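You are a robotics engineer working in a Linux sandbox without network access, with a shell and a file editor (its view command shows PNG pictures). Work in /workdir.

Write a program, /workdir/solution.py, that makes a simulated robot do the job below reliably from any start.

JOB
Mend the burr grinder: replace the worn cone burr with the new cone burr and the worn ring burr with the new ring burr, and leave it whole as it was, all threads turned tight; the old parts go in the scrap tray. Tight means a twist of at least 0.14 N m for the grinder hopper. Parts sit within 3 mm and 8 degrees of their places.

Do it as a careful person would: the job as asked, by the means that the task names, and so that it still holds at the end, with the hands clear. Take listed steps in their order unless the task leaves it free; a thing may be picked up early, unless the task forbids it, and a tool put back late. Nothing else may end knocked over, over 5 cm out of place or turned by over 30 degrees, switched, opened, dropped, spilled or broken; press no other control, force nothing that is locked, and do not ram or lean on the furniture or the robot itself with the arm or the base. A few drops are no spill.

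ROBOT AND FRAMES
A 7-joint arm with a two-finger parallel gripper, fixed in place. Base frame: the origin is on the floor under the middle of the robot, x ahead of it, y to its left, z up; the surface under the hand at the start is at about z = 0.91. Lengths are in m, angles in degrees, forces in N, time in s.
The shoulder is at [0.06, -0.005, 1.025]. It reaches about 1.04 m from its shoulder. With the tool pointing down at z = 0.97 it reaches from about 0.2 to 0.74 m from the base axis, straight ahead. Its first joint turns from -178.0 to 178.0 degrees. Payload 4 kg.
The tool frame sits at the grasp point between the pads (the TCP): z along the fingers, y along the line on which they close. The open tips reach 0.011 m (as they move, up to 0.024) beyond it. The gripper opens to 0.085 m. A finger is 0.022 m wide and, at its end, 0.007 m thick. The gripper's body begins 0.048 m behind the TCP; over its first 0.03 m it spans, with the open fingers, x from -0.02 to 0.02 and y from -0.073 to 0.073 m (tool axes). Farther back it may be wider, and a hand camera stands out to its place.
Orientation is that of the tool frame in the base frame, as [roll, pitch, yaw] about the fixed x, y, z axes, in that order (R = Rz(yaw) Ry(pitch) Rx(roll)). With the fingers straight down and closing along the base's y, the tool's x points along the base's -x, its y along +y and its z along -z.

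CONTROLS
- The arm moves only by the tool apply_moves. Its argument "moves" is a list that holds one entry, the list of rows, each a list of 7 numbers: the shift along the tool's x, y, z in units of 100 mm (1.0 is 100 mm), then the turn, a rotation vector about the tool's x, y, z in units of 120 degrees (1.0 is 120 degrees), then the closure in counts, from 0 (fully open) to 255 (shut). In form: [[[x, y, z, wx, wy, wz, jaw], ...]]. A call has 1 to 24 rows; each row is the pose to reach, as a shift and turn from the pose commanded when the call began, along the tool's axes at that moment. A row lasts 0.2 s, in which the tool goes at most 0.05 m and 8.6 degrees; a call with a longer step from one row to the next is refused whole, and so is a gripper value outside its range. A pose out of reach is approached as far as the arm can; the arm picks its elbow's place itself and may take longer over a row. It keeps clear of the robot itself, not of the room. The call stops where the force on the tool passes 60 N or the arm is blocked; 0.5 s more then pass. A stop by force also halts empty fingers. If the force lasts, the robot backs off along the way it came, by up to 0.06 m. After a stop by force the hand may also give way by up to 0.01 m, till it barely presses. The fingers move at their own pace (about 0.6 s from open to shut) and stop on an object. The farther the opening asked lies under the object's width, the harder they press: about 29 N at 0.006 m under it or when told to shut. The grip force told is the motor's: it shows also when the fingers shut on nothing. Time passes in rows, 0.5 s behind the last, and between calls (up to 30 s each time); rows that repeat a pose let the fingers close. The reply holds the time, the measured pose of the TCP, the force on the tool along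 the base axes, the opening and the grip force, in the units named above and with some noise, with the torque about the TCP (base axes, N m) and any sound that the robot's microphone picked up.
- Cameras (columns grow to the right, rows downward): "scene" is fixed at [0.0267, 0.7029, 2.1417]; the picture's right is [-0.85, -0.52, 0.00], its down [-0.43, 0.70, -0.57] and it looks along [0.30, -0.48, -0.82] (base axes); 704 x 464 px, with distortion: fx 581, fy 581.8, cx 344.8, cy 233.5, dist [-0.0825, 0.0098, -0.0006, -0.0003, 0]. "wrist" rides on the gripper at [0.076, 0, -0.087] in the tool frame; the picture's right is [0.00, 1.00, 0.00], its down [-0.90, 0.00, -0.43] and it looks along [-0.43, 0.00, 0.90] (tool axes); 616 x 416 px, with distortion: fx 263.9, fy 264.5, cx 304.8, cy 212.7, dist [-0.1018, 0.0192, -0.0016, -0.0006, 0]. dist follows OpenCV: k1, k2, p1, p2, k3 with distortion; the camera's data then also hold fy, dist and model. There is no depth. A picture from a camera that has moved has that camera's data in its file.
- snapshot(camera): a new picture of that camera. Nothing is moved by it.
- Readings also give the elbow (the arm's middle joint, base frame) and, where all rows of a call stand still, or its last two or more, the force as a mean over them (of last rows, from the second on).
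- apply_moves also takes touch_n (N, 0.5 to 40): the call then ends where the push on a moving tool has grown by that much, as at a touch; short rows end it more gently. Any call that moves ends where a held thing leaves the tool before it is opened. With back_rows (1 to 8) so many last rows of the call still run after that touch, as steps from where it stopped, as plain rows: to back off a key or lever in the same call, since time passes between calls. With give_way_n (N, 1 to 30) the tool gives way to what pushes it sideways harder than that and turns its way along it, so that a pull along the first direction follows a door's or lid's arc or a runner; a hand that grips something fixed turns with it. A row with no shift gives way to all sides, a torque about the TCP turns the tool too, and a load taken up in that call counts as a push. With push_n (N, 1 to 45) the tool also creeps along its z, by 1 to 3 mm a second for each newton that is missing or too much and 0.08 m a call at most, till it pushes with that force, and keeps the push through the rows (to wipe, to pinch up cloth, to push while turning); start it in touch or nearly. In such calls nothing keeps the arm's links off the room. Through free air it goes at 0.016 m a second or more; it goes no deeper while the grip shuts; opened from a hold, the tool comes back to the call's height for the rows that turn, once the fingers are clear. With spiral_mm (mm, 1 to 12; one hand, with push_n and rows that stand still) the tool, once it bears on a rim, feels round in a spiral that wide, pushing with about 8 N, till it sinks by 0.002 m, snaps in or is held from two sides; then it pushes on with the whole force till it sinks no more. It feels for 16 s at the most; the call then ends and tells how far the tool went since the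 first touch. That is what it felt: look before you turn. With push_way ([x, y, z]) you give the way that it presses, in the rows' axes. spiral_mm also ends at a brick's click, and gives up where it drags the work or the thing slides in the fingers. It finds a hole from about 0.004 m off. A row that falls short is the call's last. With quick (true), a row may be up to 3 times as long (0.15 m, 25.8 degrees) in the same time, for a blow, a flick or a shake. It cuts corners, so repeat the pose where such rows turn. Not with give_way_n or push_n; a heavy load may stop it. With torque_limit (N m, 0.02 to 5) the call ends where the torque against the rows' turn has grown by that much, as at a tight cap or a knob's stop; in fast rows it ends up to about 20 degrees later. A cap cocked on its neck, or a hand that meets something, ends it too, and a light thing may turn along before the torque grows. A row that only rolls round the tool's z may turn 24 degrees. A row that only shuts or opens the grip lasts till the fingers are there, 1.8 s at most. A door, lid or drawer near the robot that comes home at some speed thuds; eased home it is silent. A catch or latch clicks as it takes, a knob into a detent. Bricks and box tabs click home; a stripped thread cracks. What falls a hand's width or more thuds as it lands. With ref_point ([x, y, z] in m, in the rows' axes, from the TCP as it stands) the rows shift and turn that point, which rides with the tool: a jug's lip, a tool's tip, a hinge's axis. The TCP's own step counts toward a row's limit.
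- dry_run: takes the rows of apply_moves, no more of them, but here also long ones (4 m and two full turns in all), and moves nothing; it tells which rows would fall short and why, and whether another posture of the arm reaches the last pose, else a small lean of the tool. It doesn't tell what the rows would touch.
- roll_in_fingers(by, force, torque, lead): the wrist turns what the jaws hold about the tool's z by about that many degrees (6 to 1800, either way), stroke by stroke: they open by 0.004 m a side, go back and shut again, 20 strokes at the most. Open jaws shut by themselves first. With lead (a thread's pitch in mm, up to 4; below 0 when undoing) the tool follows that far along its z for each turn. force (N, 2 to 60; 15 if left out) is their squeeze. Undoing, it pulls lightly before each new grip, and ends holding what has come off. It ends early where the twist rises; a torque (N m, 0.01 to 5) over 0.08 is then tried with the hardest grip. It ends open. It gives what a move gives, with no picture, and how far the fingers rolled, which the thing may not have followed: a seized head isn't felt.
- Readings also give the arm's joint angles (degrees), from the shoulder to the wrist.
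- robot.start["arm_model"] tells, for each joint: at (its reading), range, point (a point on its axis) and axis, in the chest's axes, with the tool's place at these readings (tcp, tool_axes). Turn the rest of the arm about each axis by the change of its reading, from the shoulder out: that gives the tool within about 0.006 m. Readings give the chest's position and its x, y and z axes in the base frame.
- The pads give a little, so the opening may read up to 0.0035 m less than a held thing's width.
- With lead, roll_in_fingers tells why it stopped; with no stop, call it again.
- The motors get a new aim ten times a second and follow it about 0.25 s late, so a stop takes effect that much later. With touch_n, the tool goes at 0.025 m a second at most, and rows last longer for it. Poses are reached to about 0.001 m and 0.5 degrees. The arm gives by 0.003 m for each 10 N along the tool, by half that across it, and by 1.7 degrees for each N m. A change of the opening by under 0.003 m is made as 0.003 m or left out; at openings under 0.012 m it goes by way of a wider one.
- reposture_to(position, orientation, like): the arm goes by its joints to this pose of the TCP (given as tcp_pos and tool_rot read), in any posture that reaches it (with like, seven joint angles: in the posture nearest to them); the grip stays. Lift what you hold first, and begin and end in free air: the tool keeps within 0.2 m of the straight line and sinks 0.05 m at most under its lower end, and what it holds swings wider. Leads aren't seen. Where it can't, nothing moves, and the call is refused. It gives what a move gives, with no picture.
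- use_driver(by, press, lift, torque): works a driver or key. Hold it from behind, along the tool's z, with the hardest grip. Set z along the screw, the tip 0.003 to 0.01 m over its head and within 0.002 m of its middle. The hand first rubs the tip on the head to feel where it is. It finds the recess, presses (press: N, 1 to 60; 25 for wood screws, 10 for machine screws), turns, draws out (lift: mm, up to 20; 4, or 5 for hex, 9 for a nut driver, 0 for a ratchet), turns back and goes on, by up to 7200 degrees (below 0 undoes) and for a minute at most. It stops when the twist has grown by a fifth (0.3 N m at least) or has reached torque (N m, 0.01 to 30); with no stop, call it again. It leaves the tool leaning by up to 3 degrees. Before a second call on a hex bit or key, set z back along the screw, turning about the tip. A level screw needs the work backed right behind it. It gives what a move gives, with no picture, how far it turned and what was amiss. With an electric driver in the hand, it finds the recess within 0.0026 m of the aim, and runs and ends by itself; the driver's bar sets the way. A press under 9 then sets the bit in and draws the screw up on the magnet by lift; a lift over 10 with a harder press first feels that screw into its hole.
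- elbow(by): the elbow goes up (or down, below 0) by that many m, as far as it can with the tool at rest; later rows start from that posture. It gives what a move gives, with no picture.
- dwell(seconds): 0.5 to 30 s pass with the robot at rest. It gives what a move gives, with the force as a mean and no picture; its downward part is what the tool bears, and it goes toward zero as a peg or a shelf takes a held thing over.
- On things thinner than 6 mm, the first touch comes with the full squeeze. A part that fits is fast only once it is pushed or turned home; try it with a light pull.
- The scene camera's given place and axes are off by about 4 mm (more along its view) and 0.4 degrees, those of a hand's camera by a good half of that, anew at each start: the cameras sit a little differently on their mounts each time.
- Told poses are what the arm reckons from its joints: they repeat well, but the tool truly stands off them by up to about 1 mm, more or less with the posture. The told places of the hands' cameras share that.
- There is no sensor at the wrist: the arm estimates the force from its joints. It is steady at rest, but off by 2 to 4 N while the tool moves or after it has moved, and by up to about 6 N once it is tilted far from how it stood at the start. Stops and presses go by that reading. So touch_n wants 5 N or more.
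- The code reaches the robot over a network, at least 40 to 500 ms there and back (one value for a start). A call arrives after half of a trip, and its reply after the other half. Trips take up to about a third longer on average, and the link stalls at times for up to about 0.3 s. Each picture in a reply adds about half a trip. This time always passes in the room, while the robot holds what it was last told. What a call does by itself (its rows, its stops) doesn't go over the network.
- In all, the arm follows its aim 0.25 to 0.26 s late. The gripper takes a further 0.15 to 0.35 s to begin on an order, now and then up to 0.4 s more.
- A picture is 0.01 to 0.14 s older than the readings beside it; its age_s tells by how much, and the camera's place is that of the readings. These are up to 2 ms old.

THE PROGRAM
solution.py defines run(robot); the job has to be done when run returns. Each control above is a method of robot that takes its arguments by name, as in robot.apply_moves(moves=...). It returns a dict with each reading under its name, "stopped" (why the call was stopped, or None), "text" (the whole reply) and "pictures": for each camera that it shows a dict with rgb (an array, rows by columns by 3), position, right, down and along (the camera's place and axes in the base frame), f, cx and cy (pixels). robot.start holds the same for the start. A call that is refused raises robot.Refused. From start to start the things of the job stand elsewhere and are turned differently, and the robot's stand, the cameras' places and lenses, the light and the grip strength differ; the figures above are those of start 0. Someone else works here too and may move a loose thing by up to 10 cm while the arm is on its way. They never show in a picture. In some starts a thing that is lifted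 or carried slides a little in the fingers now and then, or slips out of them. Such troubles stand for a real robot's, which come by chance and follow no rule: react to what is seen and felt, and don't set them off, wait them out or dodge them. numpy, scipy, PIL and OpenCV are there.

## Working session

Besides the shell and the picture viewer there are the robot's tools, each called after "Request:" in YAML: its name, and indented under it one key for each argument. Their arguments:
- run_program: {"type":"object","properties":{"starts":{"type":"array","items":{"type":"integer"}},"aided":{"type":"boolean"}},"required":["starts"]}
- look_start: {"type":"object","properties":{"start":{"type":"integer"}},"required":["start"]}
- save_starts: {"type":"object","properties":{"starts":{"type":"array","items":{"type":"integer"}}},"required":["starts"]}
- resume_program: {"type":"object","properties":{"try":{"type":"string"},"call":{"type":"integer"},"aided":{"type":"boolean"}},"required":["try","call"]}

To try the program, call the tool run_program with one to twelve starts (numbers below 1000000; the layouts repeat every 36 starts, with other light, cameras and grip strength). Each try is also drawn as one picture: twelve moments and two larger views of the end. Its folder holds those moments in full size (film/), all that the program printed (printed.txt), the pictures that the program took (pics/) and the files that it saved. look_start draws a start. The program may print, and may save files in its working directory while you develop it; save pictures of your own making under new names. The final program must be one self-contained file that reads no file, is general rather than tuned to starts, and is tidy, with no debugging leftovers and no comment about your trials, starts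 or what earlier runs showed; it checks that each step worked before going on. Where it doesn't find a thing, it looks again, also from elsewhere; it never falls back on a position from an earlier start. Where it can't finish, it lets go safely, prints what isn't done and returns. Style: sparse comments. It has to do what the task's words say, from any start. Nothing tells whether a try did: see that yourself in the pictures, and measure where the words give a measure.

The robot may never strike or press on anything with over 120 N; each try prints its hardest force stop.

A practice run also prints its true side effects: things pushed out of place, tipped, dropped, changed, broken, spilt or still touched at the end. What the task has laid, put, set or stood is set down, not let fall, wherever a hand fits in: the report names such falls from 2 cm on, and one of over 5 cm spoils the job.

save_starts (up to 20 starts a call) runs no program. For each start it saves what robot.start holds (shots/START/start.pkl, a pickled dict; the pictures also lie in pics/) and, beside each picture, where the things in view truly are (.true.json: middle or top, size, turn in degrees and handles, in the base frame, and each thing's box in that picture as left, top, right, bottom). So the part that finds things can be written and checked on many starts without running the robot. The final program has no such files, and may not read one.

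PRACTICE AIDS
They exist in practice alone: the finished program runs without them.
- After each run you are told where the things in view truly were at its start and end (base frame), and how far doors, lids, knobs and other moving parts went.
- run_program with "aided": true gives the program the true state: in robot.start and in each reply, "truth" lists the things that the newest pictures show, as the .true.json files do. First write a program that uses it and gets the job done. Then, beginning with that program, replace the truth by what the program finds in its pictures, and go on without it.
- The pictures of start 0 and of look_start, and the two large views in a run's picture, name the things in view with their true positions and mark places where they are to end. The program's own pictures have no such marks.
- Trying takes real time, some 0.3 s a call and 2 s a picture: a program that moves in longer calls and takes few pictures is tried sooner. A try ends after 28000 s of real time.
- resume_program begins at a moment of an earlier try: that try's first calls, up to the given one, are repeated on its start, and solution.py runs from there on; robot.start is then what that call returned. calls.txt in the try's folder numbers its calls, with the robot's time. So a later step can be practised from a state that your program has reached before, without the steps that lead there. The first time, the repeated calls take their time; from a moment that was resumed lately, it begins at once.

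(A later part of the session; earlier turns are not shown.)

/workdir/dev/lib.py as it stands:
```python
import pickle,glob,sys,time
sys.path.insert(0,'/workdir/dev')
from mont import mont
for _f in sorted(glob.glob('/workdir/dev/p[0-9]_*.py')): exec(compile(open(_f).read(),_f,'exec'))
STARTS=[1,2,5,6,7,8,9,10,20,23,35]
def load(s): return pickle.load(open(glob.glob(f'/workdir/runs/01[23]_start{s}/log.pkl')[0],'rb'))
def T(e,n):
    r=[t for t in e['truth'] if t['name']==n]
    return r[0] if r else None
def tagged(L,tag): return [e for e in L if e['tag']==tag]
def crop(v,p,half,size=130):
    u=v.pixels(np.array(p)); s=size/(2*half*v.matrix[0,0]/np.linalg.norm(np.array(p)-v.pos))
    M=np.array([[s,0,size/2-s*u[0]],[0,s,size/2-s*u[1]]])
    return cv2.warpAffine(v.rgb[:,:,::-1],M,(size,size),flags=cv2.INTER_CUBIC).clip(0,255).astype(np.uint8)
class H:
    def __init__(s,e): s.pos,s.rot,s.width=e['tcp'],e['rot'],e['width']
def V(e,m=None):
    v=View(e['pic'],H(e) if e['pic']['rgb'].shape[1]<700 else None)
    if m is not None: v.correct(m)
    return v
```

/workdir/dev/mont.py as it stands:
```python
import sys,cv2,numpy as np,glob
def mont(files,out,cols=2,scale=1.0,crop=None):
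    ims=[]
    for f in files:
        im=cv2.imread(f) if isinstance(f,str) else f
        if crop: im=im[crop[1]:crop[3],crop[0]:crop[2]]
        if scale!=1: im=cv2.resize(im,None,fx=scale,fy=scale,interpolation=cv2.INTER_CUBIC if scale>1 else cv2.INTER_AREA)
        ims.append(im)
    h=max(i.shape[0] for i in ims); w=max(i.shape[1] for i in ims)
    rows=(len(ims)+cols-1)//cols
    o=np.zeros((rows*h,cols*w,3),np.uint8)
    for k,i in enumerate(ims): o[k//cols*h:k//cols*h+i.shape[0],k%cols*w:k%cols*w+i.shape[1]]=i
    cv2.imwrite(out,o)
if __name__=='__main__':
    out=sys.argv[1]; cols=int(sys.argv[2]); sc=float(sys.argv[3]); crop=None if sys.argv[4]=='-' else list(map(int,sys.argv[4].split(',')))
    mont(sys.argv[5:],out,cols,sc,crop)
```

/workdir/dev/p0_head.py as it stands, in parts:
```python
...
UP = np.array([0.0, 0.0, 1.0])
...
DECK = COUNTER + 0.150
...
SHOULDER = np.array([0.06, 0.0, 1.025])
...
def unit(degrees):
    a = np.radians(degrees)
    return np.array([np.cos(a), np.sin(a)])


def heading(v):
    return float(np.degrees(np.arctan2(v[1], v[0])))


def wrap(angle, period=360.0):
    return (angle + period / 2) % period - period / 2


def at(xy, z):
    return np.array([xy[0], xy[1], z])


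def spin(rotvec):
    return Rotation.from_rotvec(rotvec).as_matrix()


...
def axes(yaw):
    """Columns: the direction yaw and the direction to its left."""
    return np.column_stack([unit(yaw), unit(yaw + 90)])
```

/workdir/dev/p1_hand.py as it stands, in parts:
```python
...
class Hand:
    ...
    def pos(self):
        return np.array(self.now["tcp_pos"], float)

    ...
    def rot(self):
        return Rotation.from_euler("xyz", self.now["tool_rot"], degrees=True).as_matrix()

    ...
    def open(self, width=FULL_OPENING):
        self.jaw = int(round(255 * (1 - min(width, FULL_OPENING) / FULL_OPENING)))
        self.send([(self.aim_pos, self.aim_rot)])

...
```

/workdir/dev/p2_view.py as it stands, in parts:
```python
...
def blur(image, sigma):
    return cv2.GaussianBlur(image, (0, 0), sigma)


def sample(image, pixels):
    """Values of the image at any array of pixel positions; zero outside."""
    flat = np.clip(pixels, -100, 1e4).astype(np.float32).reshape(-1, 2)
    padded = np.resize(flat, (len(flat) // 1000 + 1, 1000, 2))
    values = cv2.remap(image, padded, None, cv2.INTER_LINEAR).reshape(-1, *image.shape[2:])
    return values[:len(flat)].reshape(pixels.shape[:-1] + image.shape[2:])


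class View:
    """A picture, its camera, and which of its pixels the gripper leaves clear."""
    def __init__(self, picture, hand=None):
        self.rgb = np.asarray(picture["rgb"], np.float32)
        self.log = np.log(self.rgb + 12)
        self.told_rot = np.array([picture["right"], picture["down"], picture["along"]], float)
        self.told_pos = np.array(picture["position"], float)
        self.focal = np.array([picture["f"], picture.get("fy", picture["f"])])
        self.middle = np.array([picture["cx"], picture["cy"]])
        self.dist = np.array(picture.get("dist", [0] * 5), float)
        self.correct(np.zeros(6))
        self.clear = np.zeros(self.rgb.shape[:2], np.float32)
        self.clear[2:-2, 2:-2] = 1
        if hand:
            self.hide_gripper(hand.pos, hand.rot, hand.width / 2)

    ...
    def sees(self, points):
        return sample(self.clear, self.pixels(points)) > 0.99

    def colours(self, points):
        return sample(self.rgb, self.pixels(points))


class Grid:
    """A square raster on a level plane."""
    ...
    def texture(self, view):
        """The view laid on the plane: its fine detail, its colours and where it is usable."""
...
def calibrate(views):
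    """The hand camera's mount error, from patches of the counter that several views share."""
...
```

View /workdir/v/a.png

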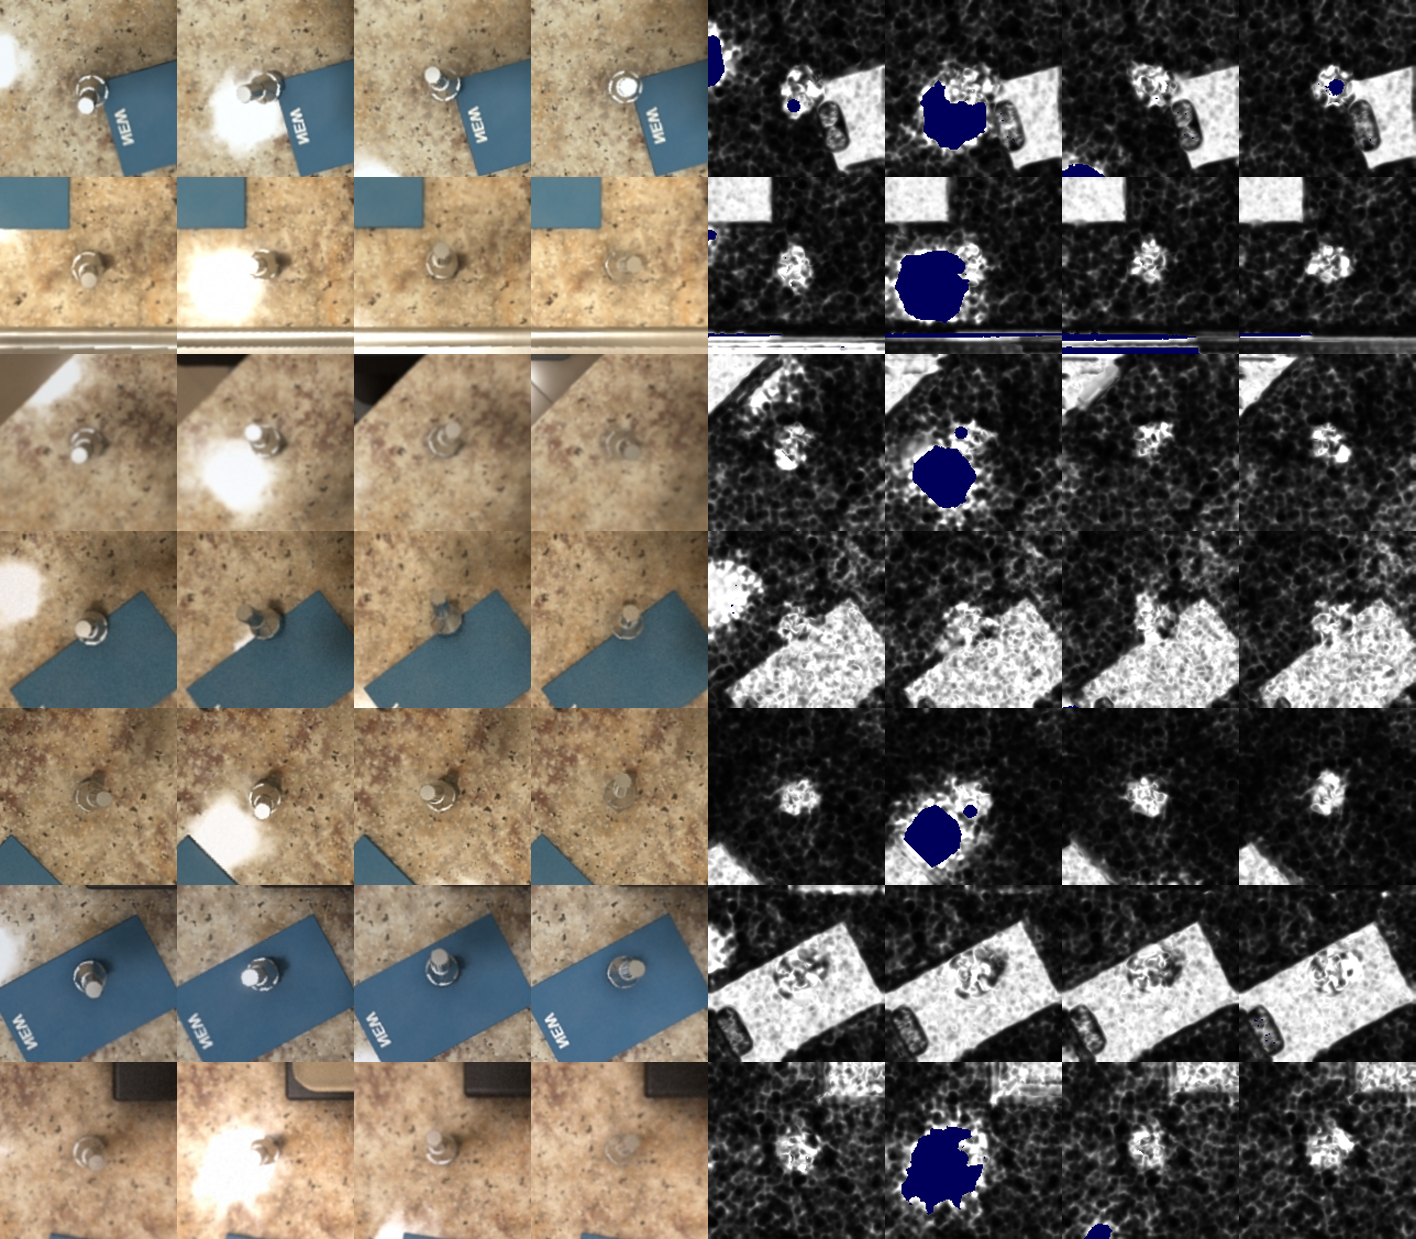

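```bash
cd /workdir; sed -i 's/v.matrix\[0,0\]/v.focal[0]/' dev/lib.py; rm v/a.png; python - <<'E'
exec(open('dev/lib.py').read())
ims=[]
for s in (1,6,8,10,23):
    L=load(s)
    for tag,k,z,half in (('hopper',1,1.09,.07),('worn',0,1.075,.045),('worn',4,1.075,.045),('bare',0,1.07,.045),('after cone',0,1.075,.045),('over new ring burr',0,1.095,.05),('after ring',0,1.075,.045)):
        e=tagged(L,tag)[k]; ax=T(tagged(L,'worn')[0],'worn ring burr')['centre'][:2]
        ims.append(crop(V(e),[*ax,z],half,220))
mont(ims,'v/a.png',7)
E
```

```text
(no output)
```

View /workdir/v/a.png

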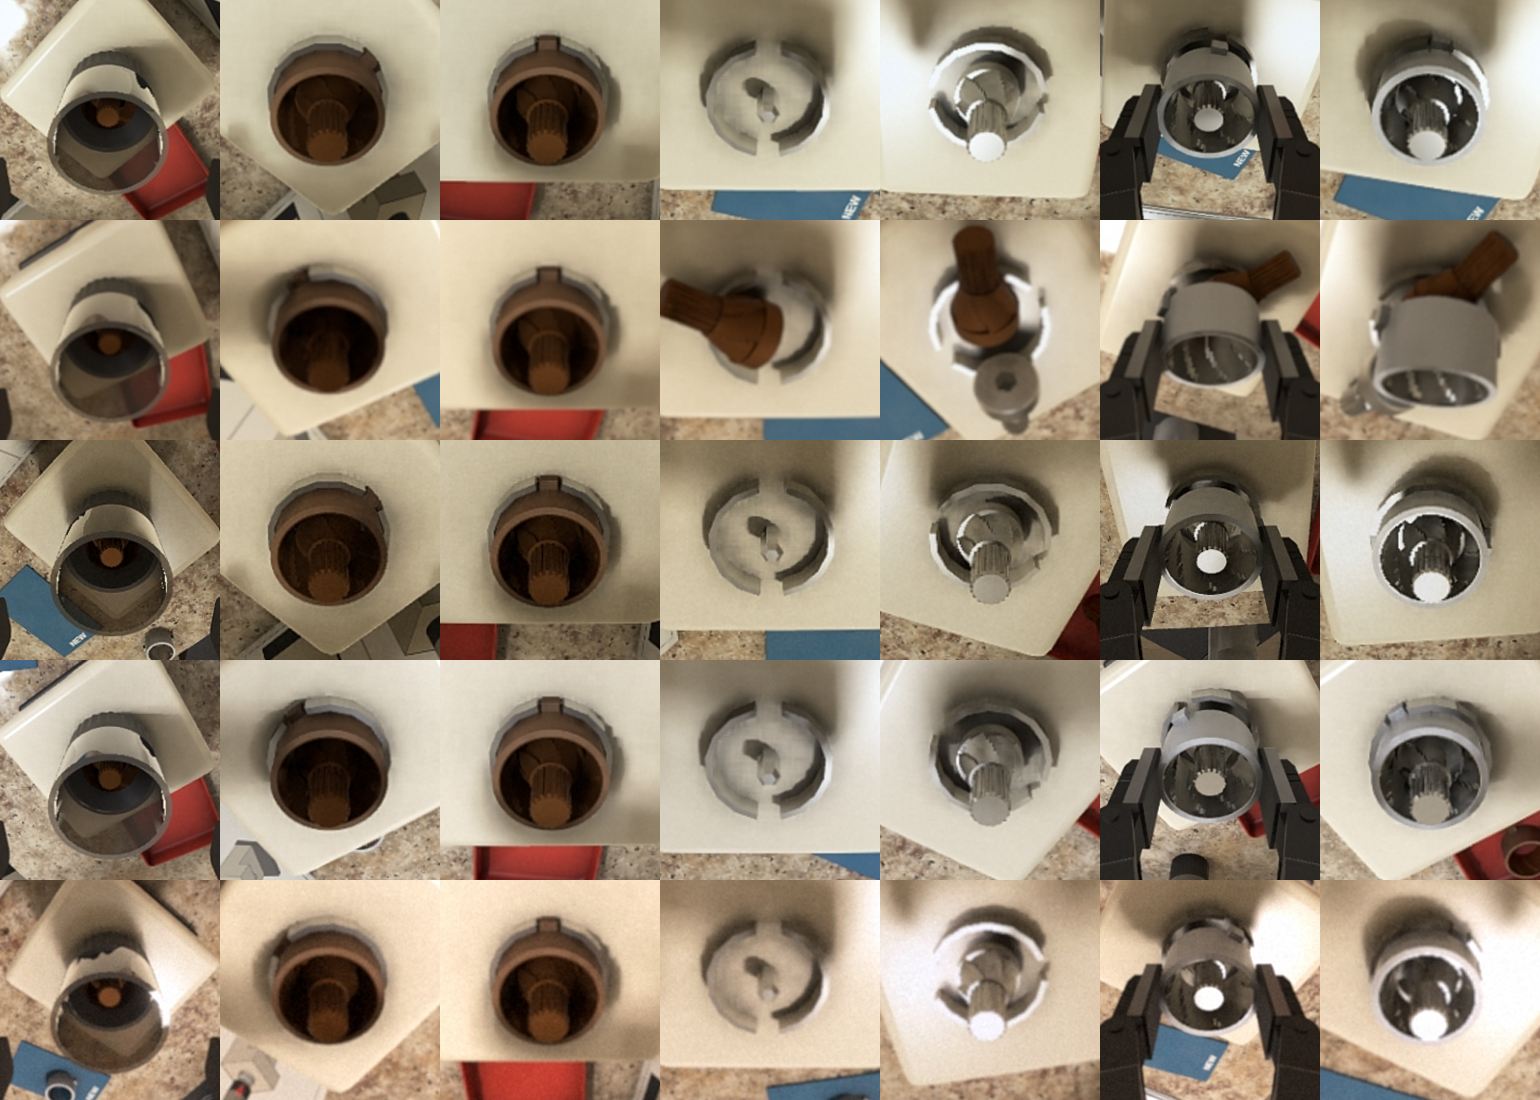

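```bash
cd /workdir; python - <<'E'
exec(open('dev/lib.py').read())
L=load(1); M=pickle.load(open('dev/mounts.pkl','rb'))
ax=np.array(T(L[0],'grinder hopper')['centre'][:2])
def orth(v,z,half=.12,st=.0006):
    g=Grid(ax,half,st,z); im=np.uint8(v.colours(g.points))[:,:,::-1].copy()
    for k in np.arange(-.1,.101,.02):
        c=int(round((k+half)/st)); col=(0,255,255) if abs(k)<1e-6 else (0,160,0)
        im[c,::4]=col; im[::4,c]=col
    return im
ims=[orth(V(e,M[1]),DECK) for e in tagged(L,'hopper')[:2]]
sv=tagged(L,'survey')
ims+=[orth(V(sv[k],M[1]),0.928) for k in (1,4)]
ims+=[crop(V(sv[k],M[1]),[*ax,1.0],0.16,401) for k in (1,4)]
sc=[]
for s in range(0,36,1):
    d=pickle.load(open(f'shots/{s}/start.pkl','rb'))
    import json
    t=[t for f in glob.glob(f'shots/{s}/**/*.true.json',recursive=True) for t in (lambda j: j if isinstance(j,list) else j.get('things',[]))(json.load(open(f)))]
    h=[x for x in t if x['name']=='grinder hopper'][0]['centre']
    sc.append(crop(View(d['pictures']['scene']),[h[0],h[1],1.03],0.15,133))
mont(sc,'v/b.png',6)
ims+=[cv2.imread('v/b.png')[:399,:399],cv2.imread('v/b.png')[399:,399:]]
mont(ims,'v/a.png',4)
E
```

```text
(no output)
```

View /workdir/v/a.png

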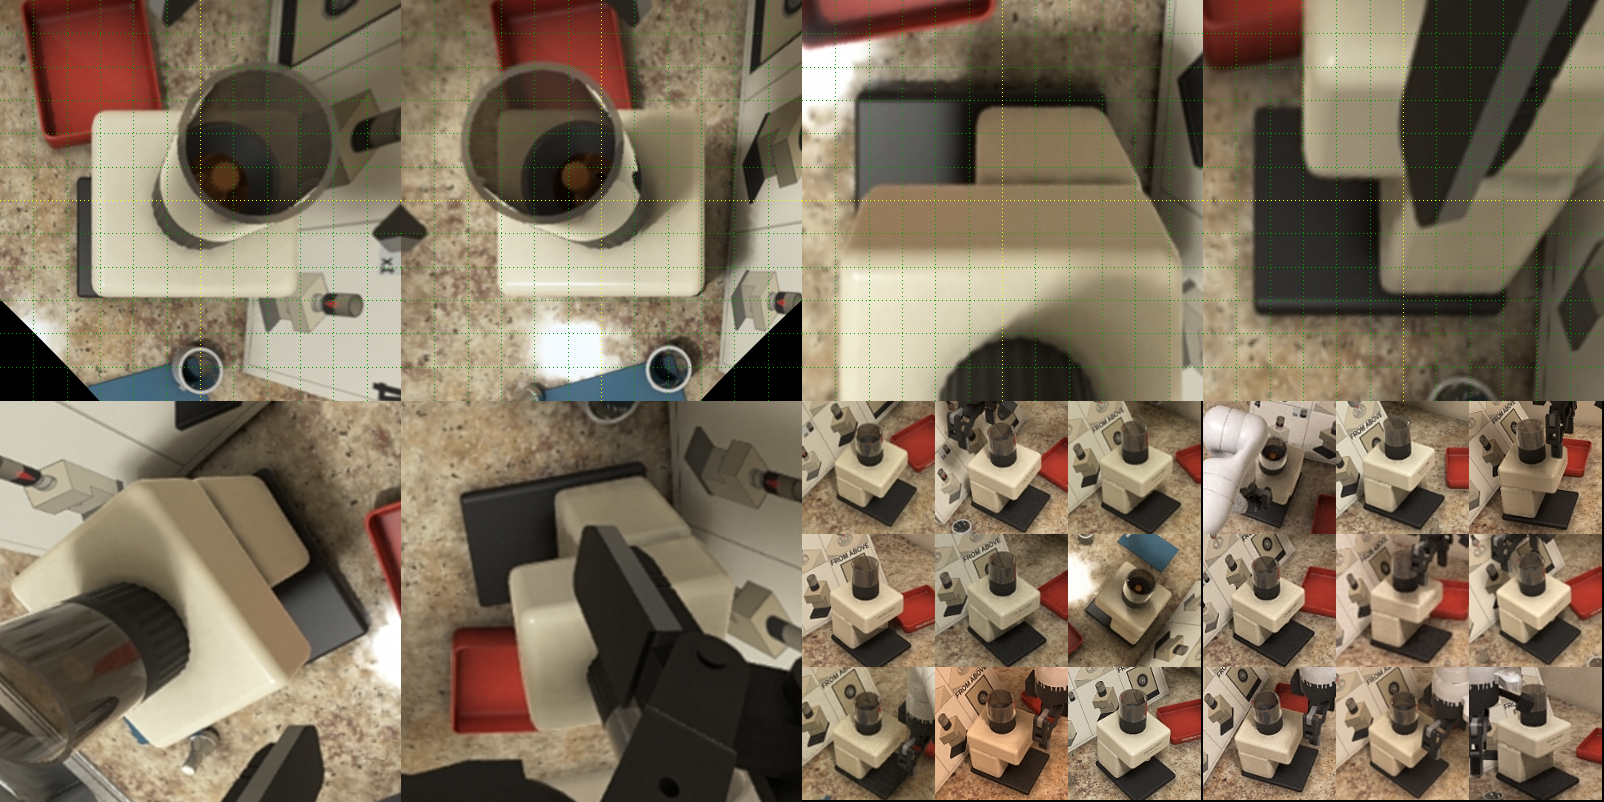

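```bash
cd /workdir; cat > dev/p3_outline.py <<'E'


# ---------------------------------------------------------------- outlines

def circle(radius, z, arcs=24):
    """An outline: points and their outward normals, in short runs."""
    normals = np.array([at(unit(a), 0) for a in np.arange(arcs * 4) * 90 / arcs]).reshape(arcs, 4, 3)
    return np.stack([normals * radius + UP * z, normals])


def line(start, end, z, runs=1):
    points = np.linspace(at(start, z), at(end, z), runs * 4).reshape(runs, 4, 3)
    normal = at(unit(heading(np.subtract(end, start)) - 90), 0)
    return np.stack([points, np.broadcast_to(normal, points.shape)])


def join(*outlines):
    return np.concatenate(outlines, 1)


def box(back, front, half, z, corner=0.008):
    a, b, c = back + corner, front - corner, half - corner
    return join(line((a, -half), (b, -half), z, 5), line((front, -c), (front, c), z, 5),
                line((b, half), (a, half), z, 5), line((back, c), (back, -c), z, 5))


def turned(yaw):
    return spin(UP * np.radians(yaw))


def sharpness(views, outline, places, rot=np.eye(3), half=0.15):
    """How well the pictures' edges follow the outline at each place, from 0 to 1."""
    places = np.asarray(places, float)
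    points, normals = places[..., None, None, :] + outline[0] @ rot.T, outline[1] @ rot.T
    total, count = 0.0, 0.0
    for view in views:
        step = normals * np.linalg.norm(places.reshape(-1, 3).mean(0) + outline[0, 0, 0] * UP - view.pos) / view.focal[0]
        outer, inner = view.pixels(points + step), view.pixels(points - step)
        jump = np.linalg.norm((sample(view.soft, outer) - sample(view.soft, inner)).mean(-2), axis=-1)
        seen = np.minimum(sample(view.clear, outer), sample(view.clear, inner)).min(-1)
        total = total + (seen * jump / (jump + half)).sum(-1)
        count = count + seen.sum(-1)
    return total / np.maximum(count, 0.4 * outline.shape[1] * len(views))


def climb(score, start, steps):
    """The arguments of score's nearest maximum, and its value."""
    start = np.asarray(start, float)
    best = minimize(lambda x: -score(start + x * steps), np.zeros(len(start)), method="Nelder-Mead",
                    options={"initial_simplex": np.vstack([np.zeros(len(start)), np.eye(len(start))]),
                             "xatol": 0.03, "fatol": 1e-3})
    return start + best.x * steps, -best.fun


def fit_level(views, outline, guess, reach, rot=np.eye(3), step=0.001):
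    """The best place for an upright outline within reach of the guess, and its sharpness."""
    places = Grid(guess, reach, step, guess[2]).points.reshape(-1, 3)
    scores = np.concatenate([sharpness(views, outline, part, rot)
                             for part in np.array_split(places, len(places) // 500 + 1)])
    xy, score = climb(lambda xy: sharpness(views, outline, at(xy, guess[2]), rot), places[scores.argmax(), :2], step / 2)
    return at(xy, guess[2]), score


HOPPER_RIM = join(circle(0.0290, 0.078), circle(0.0262, 0.078))
RING_RIM = join(circle(0.0220, 0.026), circle(0.0190, 0.026))
CONE_TOP = circle(0.0068, 0.044, 12)
COLLAR = join(circle(0.0253, 0.010), circle(0.0226, 0.010))
HEAD = box(-0.060, 0.060, 0.054, -0.003)
BASE = box(-0.089, 0.064, 0.062, -0.134)


# ---------------------------------------------------------------- the grinder

def hopper_contrast(view, places):
    """High where a dark hopper stands in the middle of a plain, pale deck."""
    toward = view.pos[:2] - places[..., :2]
    toward = toward / np.linalg.norm(toward, axis=-1, keepdims=True)

    def grey(spots):
        values, seen = [], 1.0
        for angle, radius, z in spots:
            xy = places[..., :2] + toward @ axes(angle).T * radius
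            pixels = view.pixels(np.concatenate([xy, np.full_like(xy[..., :1], DECK + z)], -1))
            values.append(sample(view.soft, pixels).mean(-1))
            seen = np.minimum(seen, sample(view.clear, pixels))
        return np.sort(values, 0), seen

    deck, deck_seen = grey(product(range(-75, 76, 25), (0.039, 0.048), [0]))
    wall, wall_seen = grey(product(range(-45, 46, 15), [0.029], (0.007, 0.015)))
    return (deck[1] - wall[-2] - 0.5 * (deck[-2] - deck[1]) - 0.5 * (wall[-2] - wall[1])) * deck_seen * wall_seen


def peaks(values, radius, count):
    """Row and column of the highest local maxima."""
    values = values.astype(np.float32)
    rows, columns = np.nonzero(values >= cv2.dilate(values, np.ones((2 * radius + 1,) * 2)))
    order = np.argsort(-values[rows, columns])[:count]
    return list(zip(rows[order], columns[order]))


def grinder_yaw(views, xy, step=3):
    """The direction from the grinder's front to its back, and the sharpness of its outline."""
    outline = join(HEAD, BASE)
    yaw = max(range(0, 360, step), key=lambda a: sharpness(views, outline, at(xy, DECK), turned(a)))
    return yaw, sharpness(views, outline, at(xy, DECK), turned(yaw))


def sight_grinder(view):
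    """A rough place of the hopper's axis from a single picture, and how convincing it is."""
    grid = Grid(SHOULDER + [0.3, 0, 0], 0.66, 0.004, DECK)
    near = (np.linalg.norm(grid.xy - SHOULDER[:2], axis=-1) < 0.72) & view.sees(grid.points)
    scores = np.full(near.shape, -1.0)
    scores[near] = hopper_contrast(view, grid.points[near])
    found = []
    for cell in peaks(scores, 6, 4):
        yaw, _ = grinder_yaw([view], grid.xy[cell], 6)
        (x, y, _), sharp = climb(lambda p: sharpness([view], join(HEAD, BASE), at(p[:2], DECK), turned(p[2])),
                                 [*grid.xy[cell], yaw], np.array([0.002, 0.002, 3]))
        found.append((scores[cell], sharp, np.array([x, y])))
    return found
E
sed -i 's/        self.log = np.log(self.rgb + 12)/        self.log = np.log(self.rgb + 12)\n        self.soft = blur(self.log, 0.7)/' dev/p2_view.py
cat >> dev/lib.py <<'E'
import json
def shot(s):
    d=pickle.load(open(f'/workdir/shots/{s}/start.pkl','rb'))
    t=[t for f in glob.glob(f'/workdir/shots/{s}/**/*.true.json',recursive=True) for t in (lambda j: j if isinstance(j,list) else j.get('things',[]))(json.load(open(f)))]
    return d,{x['name']:x for x in t}
np.set_printoptions(precision=2,suppress=True,linewidth=200)
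E
python - <<'E'
exec(open('dev/lib.py').read())
for s in range(36):
    d,t=shot(s); ax=np.array(t['grinder hopper']['centre'][:2]); t0=time.time()
    f=sight_grinder(View(d['pictures']['scene']))
    print(s,' | '.join('%.2f %.2f e%3.0f'%(a,b,np.linalg.norm(p-ax)*1000) for a,b,p in f[:3]),'%.1f'%(time.time()-t0) if s==0 else '')
E
```

```text
0 1.09 0.51 e 12 | 0.37 0.32 e139 | 0.16 0.23 e517 0.3
1 1.17 0.46 e 10 | 1.05 0.13 e592 | 0.41 0.35 e163 
2 1.23 0.52 e  6 | 0.45 0.34 e189 | -0.00 0.04 e681 
3 1.20 0.46 e 11 | 0.32 0.33 e155 | 0.11 0.37 e317 
4 0.46 0.38 e211 | 0.44 0.56 e 12 | 0.12 0.33 e351 
5 1.18 0.54 e  9 | 0.38 0.18 e686 | 0.19 0.36 e160 
6 1.24 0.54 e 16 | 0.52 0.50 e575 | 0.46 0.36 e202 
7 1.25 0.48 e  7 | 0.79 0.43 e266 | 0.71 0.29 e541 
8 0.44 0.42 e 35 | 0.16 0.34 e326 | 0.10 0.58 e  6 
9 0.92 0.57 e  4 | 0.89 0.40 e205 | 0.09 0.28 e381 
10 1.25 0.39 e 11 | 0.09 0.31 e292 | -0.00 0.21 e673 
11 0.98 0.36 e207 | 0.90 0.60 e 10 | 0.31 0.36 e137 
12 0.82 0.41 e  2 | 0.16 0.38 e171 | 0.11 0.31 e507 
13 0.77 0.52 e  4 | 0.06 0.22 e524 | 0.00 0.36 e150 
14 1.21 0.52 e 11 | 0.91 0.41 e242 | 0.88 0.17 e545 
15 1.22 0.52 e  6 | 0.85 0.21 e404 | 0.47 0.35 e187 
16 1.31 0.47 e  2 | 0.56 0.32 e175 | 0.36 0.34 e206 
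17 0.91 0.47 e 12 | 0.24 0.39 e127 | 0.09 0.30 e281 
18 1.22 0.43 e  7 | 0.29 0.40 e158 | 0.25 0.33 e317 
19 1.29 0.46 e  8 | 0.15 0.35 e315 | -0.00 0.24 e418 
20 0.88 0.36 e  8 | 0.13 0.35 e161 | -0.00 0.23 e713 
21 0.55 0.39 e185 | 0.51 0.54 e 32 | 0.15 0.20 e458 
22 1.25 0.49 e 14 | 0.40 0.34 e201 | -0.00 0.30 e623 
23 0.69 0.47 e  7 | 0.04 0.43 e 98 | -0.00 0.37 e633 
24 1.09 0.55 e 17 | 0.56 0.27 e535 | 0.48 0.36 e171 
25 0.71 0.23 e533 | 0.45 0.34 e201 | 0.20 0.54 e 10 
26 1.25 0.42 e  9 | 0.32 0.35 e200 | 0.32 0.36 e132 
27 1.18 0.41 e 11 | 0.45 0.23 e457 | 0.40 0.40 e174 
28 0.66 0.53 e 22 | 0.41 0.39 e241 | 0.04 0.36 e317 
29 1.17 0.53 e  6 | 0.47 0.21 e460 | 0.41 0.35 e171 
30 1.26 0.49 e 12 | 0.95 0.35 e258 | 0.49 0.33 e213 
31 1.15 0.44 e 19 | 0.53 0.36 e152 | 0.17 0.31 e314 
32 1.03 0.50 e  7 | 0.12 0.37 e141 | 0.02 0.34 e285 
33 0.84 0.23 e713 | 0.81 0.57 e  3 | 0.13 0.28 e299 
34 0.54 0.35 e150 | 0.50 0.45 e  7 | 0.32 0.33 e532 
35 1.34 0.48 e  4 | 0.55 0.37 e244 | 0.35 0.37 e293 
```

```bash
cd /workdir; python - <<'E'
exec(open('dev/lib.py').read())
D=[]
for s in (1,5,8,9,10,20,35):
    L=load(s); d={}
    for tag,es in (('hopper',tagged(L,'hopper')),('worn',tagged(L,'worn')[:4]),('sv',tagged(L,'survey')[3:7]),('ring',tagged(L,'local new ring burr')[:4])):
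        vs=[V(e) for e in es]; m=calibrate(vs); d[tag]=vs
    d['bare']=[V(tagged(L,'bare')[0],m)]
    d['ax']=np.array(T(L[0],'grinder hopper')['centre'][:2]); d['yaw']=T(L[0],'burr grinder')['yaw']+90
    d['ax2']=np.array(T(tagged(L,'worn')[0],'worn ring burr')['centre'][:2])
    D.append(d)
def scan(tag,f,rs,zs,ax='ax'):
    S=np.array([[np.mean([sharpness(d[tag],f(r,z),at(d[ax],DECK),turned(d['yaw'])) for d in D]) for r in rs] for z in zs])
    return ' '.join('(%.1f,%.1f:%.2f)'%(rs[c]*1e3,zs[r]*1e3,S[r,c]) for r,c in peaks(S,2,4))
A=lambda a,b,s:np.arange(a,b,s)/1000
print('hopper rim',scan('hopper',circle,A(24,32,.25),A(72,82,1)))
print('hopper low',scan('hopper',circle,A(10,32,.5),A(-2,40,1)))
print('ring',scan('worn',circle,A(17,24,.25),A(22,30,.5),'ax2'))
print('cone',scan('worn',circle,A(5,9,.25),A(40,48,.5),'ax2'))
print('collar',scan('bare',circle,A(20,28,.25),A(-2,13,1),'ax2'))
print('head f',scan('hopper',lambda r,z:join(line((r,-.04),(r,.04),z,5),line((-r,-.04),(-r,.04),z,5)),A(55,66,.5),A(-8,1,1)))
print('head l',scan('hopper',lambda r,z:join(line((-.04,r),(.04,r),z,5),line((-.04,-r),(.04,-r),z,5)),A(50,60,.5),A(-8,1,1)))
print('base f',scan('sv',lambda r,z:line((-r,-.04),(-r,.04),z,5),A(84,94,.5),A(-150,-125,2)))
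print('base l',scan('sv',lambda r,z:line((-.08,r),(.04,r),z,5),A(57,67,.5),A(-150,-125,2)))
E
```

```text
hopper rim (26.2,79.0:0.66) (29.5,78.0:0.60)
hopper low (29.5,37.0:0.63) (29.0,33.0:0.63) (10.0,37.0:0.63) (13.5,36.0:0.62)
ring (19.2,27.0:0.79) (21.8,26.0:0.65) (23.0,22.0:0.60)
cone (7.2,44.5:0.66)
collar (20.8,-2.0:0.54) (24.5,7.0:0.54) (23.0,2.0:0.53) (25.5,10.0:0.51)
head f (65.5,-5.0:0.46) (62.5,0.0:0.44) (62.5,-7.0:0.42)
head l (58.5,-7.0:0.63) (51.0,-8.0:0.29)
base f (90.5,-142.0:0.84)
base l (61.0,-144.0:0.80) (58.0,-130.0:0.60)
```

```bash
cd /workdir; python - <<'E'
s=open('dev/p3_outline.py').read()
a=s.index('HOPPER_RIM ='); b=s.index('# ---------------------------------------------------------------- the grinder')
s=s[:a]+'''HOPPER_RIM = join(circle(0.0294, 0.078), circle(0.0263, 0.078))
RING_RIM = join(circle(0.0219, 0.026), circle(0.0191, 0.026))
CONE_TOP = circle(0.0071, 0.044, 12)
COLLAR = join(circle(0.0255, 0.010), circle(0.0226, 0.010))
HEAD = box(-0.0625, 0.0625, 0.058, -0.006, 0.012)
BASE = box(-0.090, 0.065, 0.0615, -0.142)


'''+s[b:]
s=s.replace("product(range(-45, 46, 15), [0.029], (0.007, 0.015))","product(range(-60, 61, 20), [0.022], (0.012, 0.019))")
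s=s.replace("sharpness([view], join(HEAD, BASE), at(p[:2]","sharpness([view], join(HEAD, BASE, circle(0.0294, 0.078, 12), circle(0.0294, 0, 8)), at(p[:2]")
open('dev/p3_outline.py','w').write(s)
E
python - <<'E'
exec(open('dev/lib.py').read())
for s in range(36):
    d,t=shot(s); ax=np.array(t['grinder hopper']['centre'][:2]); t0=time.time()
    f=sight_grinder(View(d['pictures']['scene']))
    f=[(b+0.25*a,np.linalg.norm(p-ax)*1000) for a,b,p in f]
    print(s,'%.2f e%2.0f'%max([x for x in f if x[1]<40] or [(0,0)]),'%.2f'%max([x[0] for x in f if x[1]>=40]),end=' | ' if s%4<3 else '\n')
for s in STARTS:
    L=load(s); ax=np.array(T(L[0],'grinder hopper')['centre'][:2]); gy=T(L[0],'burr grinder')['yaw']+90
    vs=[V(e) for e in tagged(L,'hopper')]; calibrate(vs); t0=time.time()
    p,sc=fit_level(vs,HOPPER_RIM,at(ax+[.011,-.007],DECK),0.03,step=.002); t1=time.time()-t0
    y,sy=grinder_yaw(vs,p[:2])
    (y2,),sy2=climb(lambda a:sharpness(vs,HEAD,p,turned(a[0])),[y],np.array([1.]))
    vs=[V(e) for e in tagged(L,'worn')[:4]]; m=calibrate(vs)
    e=tagged(L,'worn')[0]; ax2=np.array(T(e,'worn ring burr')['centre'][:2])
    q,sq=fit_level(vs,RING_RIM,p,0.005); c,scn=fit_level(vs,CONE_TOP,p,0.005)
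    (y3,),sy3=climb(lambda a:sharpness(vs,HEAD,q,turned(a[0])),[y],np.array([1.]))
    b,sb=fit_level([V(tagged(L,'bare')[0],m)],COLLAR,p,0.005)
    print(s,'hop',(p[:2]-ax)*1e3,'%.2f %.1fs'%(sc,t1),'yaw %.1f %.1f %.1f (%.2f)'%(wrap(y-gy),wrap(y2-gy),wrap(y3-gy),sy),'ring',(q[:2]-ax2)*1e3,'%.2f'%sq,'cone',(c[:2]-ax2)*1e3,'%.2f'%scn,'collar',(b[:2]-ax2)*1e3,'%.2f'%sb)
E
```

```text
0 0.94 e12 0.50 | 1 0.71 e10 0.51 | 2 0.91 e 3 0.55 | 3 0.92 e13 0.51
4 0.60 e23 0.55 | 5 0.93 e 6 0.48 | 6 0.92 e10 0.56 | 7 0.75 e 3 0.60
8 0.54 e 9 0.48 | 9 0.93 e10 0.66 | 10 0.71 e 2 0.43 | 11 0.78 e 8 0.60
12 0.65 e15 0.54 | 13 0.65 e 7 0.55 | 14 0.93 e 6 0.68 | 15 0.93 e 2 0.52
16 0.91 e 7 0.56 | 17 0.89 e10 0.57 | 18 0.77 e 4 0.53 | 19 0.72 e21 0.45
20 0.74 e 2 0.50 | 21 0.65 e33 0.55 | 22 0.78 e18 0.49 | 23 0.71 e18 0.49
24 0.91 e12 0.53 | 25 0.00 e 0 0.55 | 26 0.75 e 2 0.53 | 27 0.76 e17 0.54
28 0.68 e18 0.54 | 29 0.72 e 7 0.53 | 30 0.75 e11 0.63 | 31 0.78 e13 0.53
32 0.94 e 5 0.45 | 33 0.67 e 7 0.51 | 34 0.58 e11 0.53 | 35 0.87 e 4 0.55
1 hop [-0.15  0.16] 0.74 0.1s yaw 0.0 -0.3 -0.2 (0.49) ring [-0.18  0.03] 0.80 cone [-0.17  0.55] 0.73 collar [-0.37  0.24] 0.56
2 hop [ 0.23 -0.19] 0.74 0.1s yaw 0.0 -0.5 -0.1 (0.43) ring [ 0.12 -0.46] 0.80 cone [ 0.18 -0.17] 0.72 collar [ 2.8  -2.13] 0.55
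5 hop [0.06 0.17] 0.69 0.1s yaw 0.0 0.0 0.0 (0.47) ring [-0.06  0.03] 0.77 cone [-0.27  0.5 ] 0.72 collar [ 2.21 -2.56] 0.56
6 hop [ 0.39 -0.35] 0.68 0.1s yaw 0.0 -1.2 0.4 (0.41) ring [ 0.39 -0.27] 0.77 cone [ 0.12 -0.06] 0.71 collar [ 4.28 -4.71] 0.50
7 hop [-0.3  -0.11] 0.64 0.1s yaw 0.0 -0.0 -0.1 (0.45) ring [-0.03 -0.03] 0.78 cone [0.11 0.09] 0.73 collar [ 2.71 -1.54] 0.56
8 hop [-0.5  -0.17] 0.59 0.1s yaw 0.0 0.0 0.1 (0.46) ring [-0.82  0.37] 0.74 cone [-0.82  0.46] 0.72 collar [ 2.94 -1.12] 0.54
9 hop [0.26 0.84] 0.53 0.1s yaw 0.0 -0.3 -2.2 (0.41) ring [-0.75 -0.1 ] 0.57 cone [ 0.54 -0.76] 0.49 collar [-4.94 -4.32] 0.51
10 hop [0.2  0.26] 0.59 0.1s yaw 0.0 -1.0 1.0 (0.44) ring [ 0.29 -0.11] 0.66 cone [0.03 0.65] 0.59 collar [ 2.17 -0.78] 0.55
20 hop [0.85 1.14] 0.56 0.1s yaw 0.0 -0.5 0.9 (0.43) ring [ 0.47 -0.08] 0.73 cone [0.41 0.14] 0.70 collar [ 2.9  -1.99] 0.54
23 hop [-0.02 -0.35] 0.66 0.1s yaw 0.0 -2.0 -0.7 (0.46) ring [-0.06  0.  ] 0.75 cone [-0.16 -0.35] 0.72 collar [ 2.76 -2.41] 0.54
35 hop [0.3  0.01] 0.72 0.1s yaw 0.0 0.3 0.1 (0.51) ring [0.46 0.14] 0.80 cone [0.81 0.42] 0.75 collar [ 0.86 -2.9 ] 0.57
```

```bash
cd /workdir; cat > dev/p4_scan.py <<'E'


# ---------------------------------------------------------------- what stands on the counter

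def disc(radius):
    return cv2.getStructuringElement(cv2.MORPH_ELLIPSE, (2 * int(radius) + 1,) * 2)


def grown(mask, radius):
    return cv2.distanceTransform(np.uint8(~mask), cv2.DIST_L2, 5) <= radius


def shrunk(mask, radius):
    return ~grown(~mask, radius)


def tints(log, stone):
    """Which pixels are the pad's blue and which the tray's red, given the counter's mean colour."""
    red, green, blue = np.moveaxis(log - stone, -1, 0)
    return (blue - red > 0.7), (red - green > 0.45) & (green - blue < 0.1)


class Scan:
    """Views from one spot, laid on the counter: where they agree, the counter is bare."""

    def __init__(self, views, half=0.30, step=0.00125):
        self.views = views
        self.grid = grid = Grid(np.mean([v.pos for v in views], 0), half, step)
        flats = [grid.texture(v) for v in views]
        unlike = np.full((len(views),) + grid.xy.shape[:2], np.nan, np.float32)
        for (i, (a, _, ok_a)), (j, (b, _, ok_b)) in combinations(enumerate(flats), 2):
            gap = (blur((a - b) ** 2, 1.6) + 1e-4) / (blur(a * a + b * b, 1.6) + 1e-4)
            gap[~(ok_a & ok_b)] = np.nan
            unlike[i], unlike[j] = np.fmin(unlike[i], gap), np.fmin(unlike[j], gap)
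        self.unlike=unlike; self.flats=flats
E
python - <<'E'
exec(open('dev/lib.py').read())
ims=[]
for s in (1,6,7,9):
    L=load(s); vs=[V(e) for e in tagged(L,'survey')[3:7]]; calibrate(vs)
    t=time.time(); S=Scan(vs); print(time.time()-t)
    k=1
    ims.append(np.uint8(np.clip(np.exp(S.flats[k][1])-12,0,255))[:,:,::-1])
    for B in (S.unlike[k],np.nanmedian(S.unlike,0)):
        im=cv2.cvtColor(np.uint8(np.clip(np.nan_to_num(B),0,1)*255),cv2.COLOR_GRAY2BGR); im[np.isnan(B)]=(90,0,0); ims.append(im)
mont(ims,'v/a.png',3,0.8)
E
```

```text
0.13475823402404785
0.12766718864440918
0.11751461029052734
0.10982728004455566<stdin>:8: RuntimeWarning: All-NaN slice encountered
```

View /workdir/v/a.png

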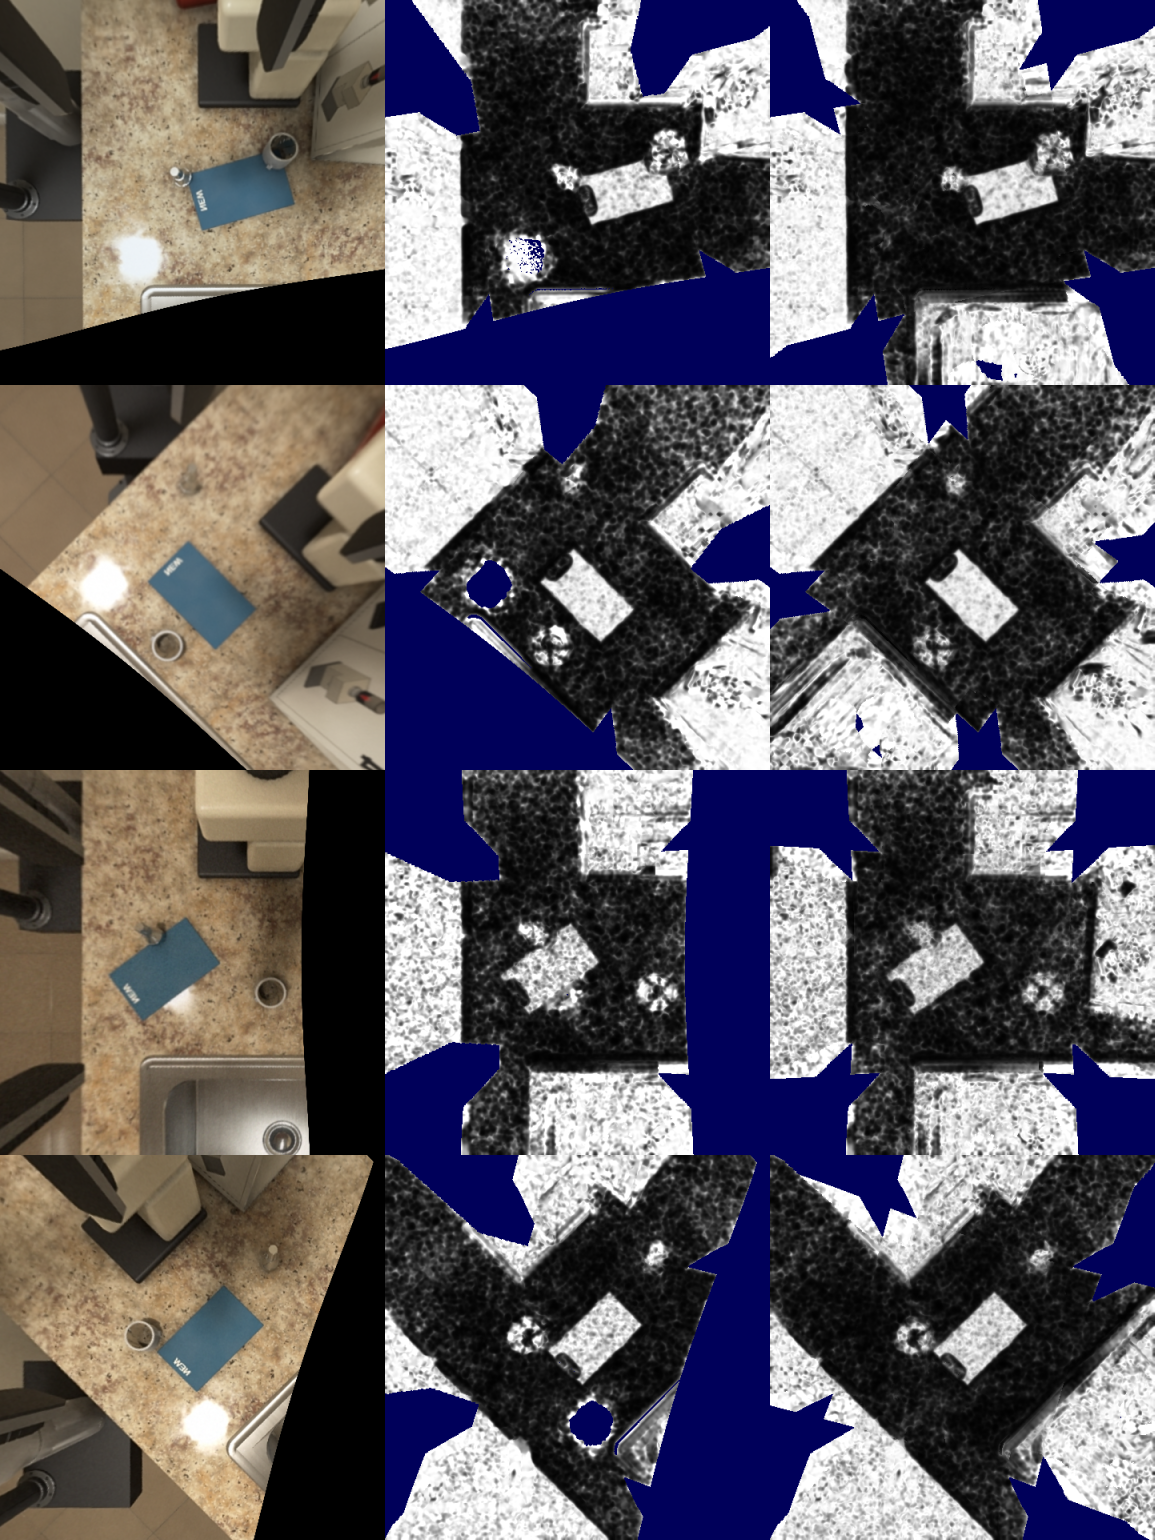

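```bash
cd /workdir; python - <<'E'
exec(open('dev/lib.py').read())
ims=[]
L=load(7); es=tagged(L,'local new ring burr')[4:8]+tagged(L,'near new ring burr')[-1:]+tagged(L,'over new ring burr')
ims+=[crop(V(e),T(e,'new ring burr')['centre'],0.045,220) for e in es]
for s,n in ((9,'grinder hopper'),(20,'grinder hopper'),(2,'grinder hopper'),(2,'worn cone burr'),(9,'new cone burr'),(6,'new cone burr')):
    L=load(s); c=[]
    for i,e in enumerate(L):
        t=T(e,n)
        if t and t['tilt']>45 and V(e).sees(np.array(t['centre'])): c.append((i,e,t))
    print(s,n,[(i,e['tag']) for i,e,t in c][:30], c[0][2] if c else None)
    ims+=[crop(V(e),t['centre'],0.07 if 'hop' in n else 0.04,220) for i,e,t in c[:6]]
mont(ims,'v/a.png',6)
E
```

```text
9 grinder hopper [] None
20 grinder hopper [(74, 'held grinder hopper')] {'name': 'grinder hopper', 'centre': [0.699, -0.204, 0.94], 'size': [0.059, 0.059, 0.078], 'yaw': -131.0, 'tilt': 90, 'foot_top_z': [0.903, 0.977]}
2 grinder hopper [] None
2 worn cone burr [(37, 'tray worn cone burr'), (38, 'tray low worn cone burr'), (39, 'tray after'), (49, 'held new cone burr'), (50, 'over new cone burr'), (51, 'touch new cone burr'), (52, 'seated cone'), (53, 'after cone'), (75, 'held grinder hopper'), (76, 'over grinder hopper'), (77, 'touch grinder hopper'), (78, 'end')] {'name': 'worn cone burr', 'centre': [0.574, -0.154, 0.92], 'size': [0.024, 0.028, 0.044], 'yaw': -111.0, 'tilt': 98, 'foot_top_z': [0.899, 0.941]}
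9 new cone burr [(48, 'held new cone burr'), (49, 'held new cone burr'), (58, 'near new ring burr'), (61, 'held new ring burr'), (62, 'held new ring burr'), (77, 'touch grinder hopper'), (78, 'end')] {'name': 'new cone burr', 'centre': [0.534, -0.307, 0.92], 'size': [0.024, 0.028, 0.044], 'yaw': 74.0, 'tilt': 98, 'foot_top_z': [0.899, 0.941]}
6 new cone burr [(53, 'after cone'), (62, 'held new ring burr'), (66, 'after ring'), (75, 'held grinder hopper'), (76, 'over grinder hopper'), (77, 'touch grinder hopper'), (78, 'end')] {'name': 'new cone burr', 'centre': [0.284, 0.445, 1.075], 'size': [0.024, 0.028, 0.044], 'yaw': -65.0, 'tilt': 114, 'foot_top_z': [1.051, 1.099]}
```

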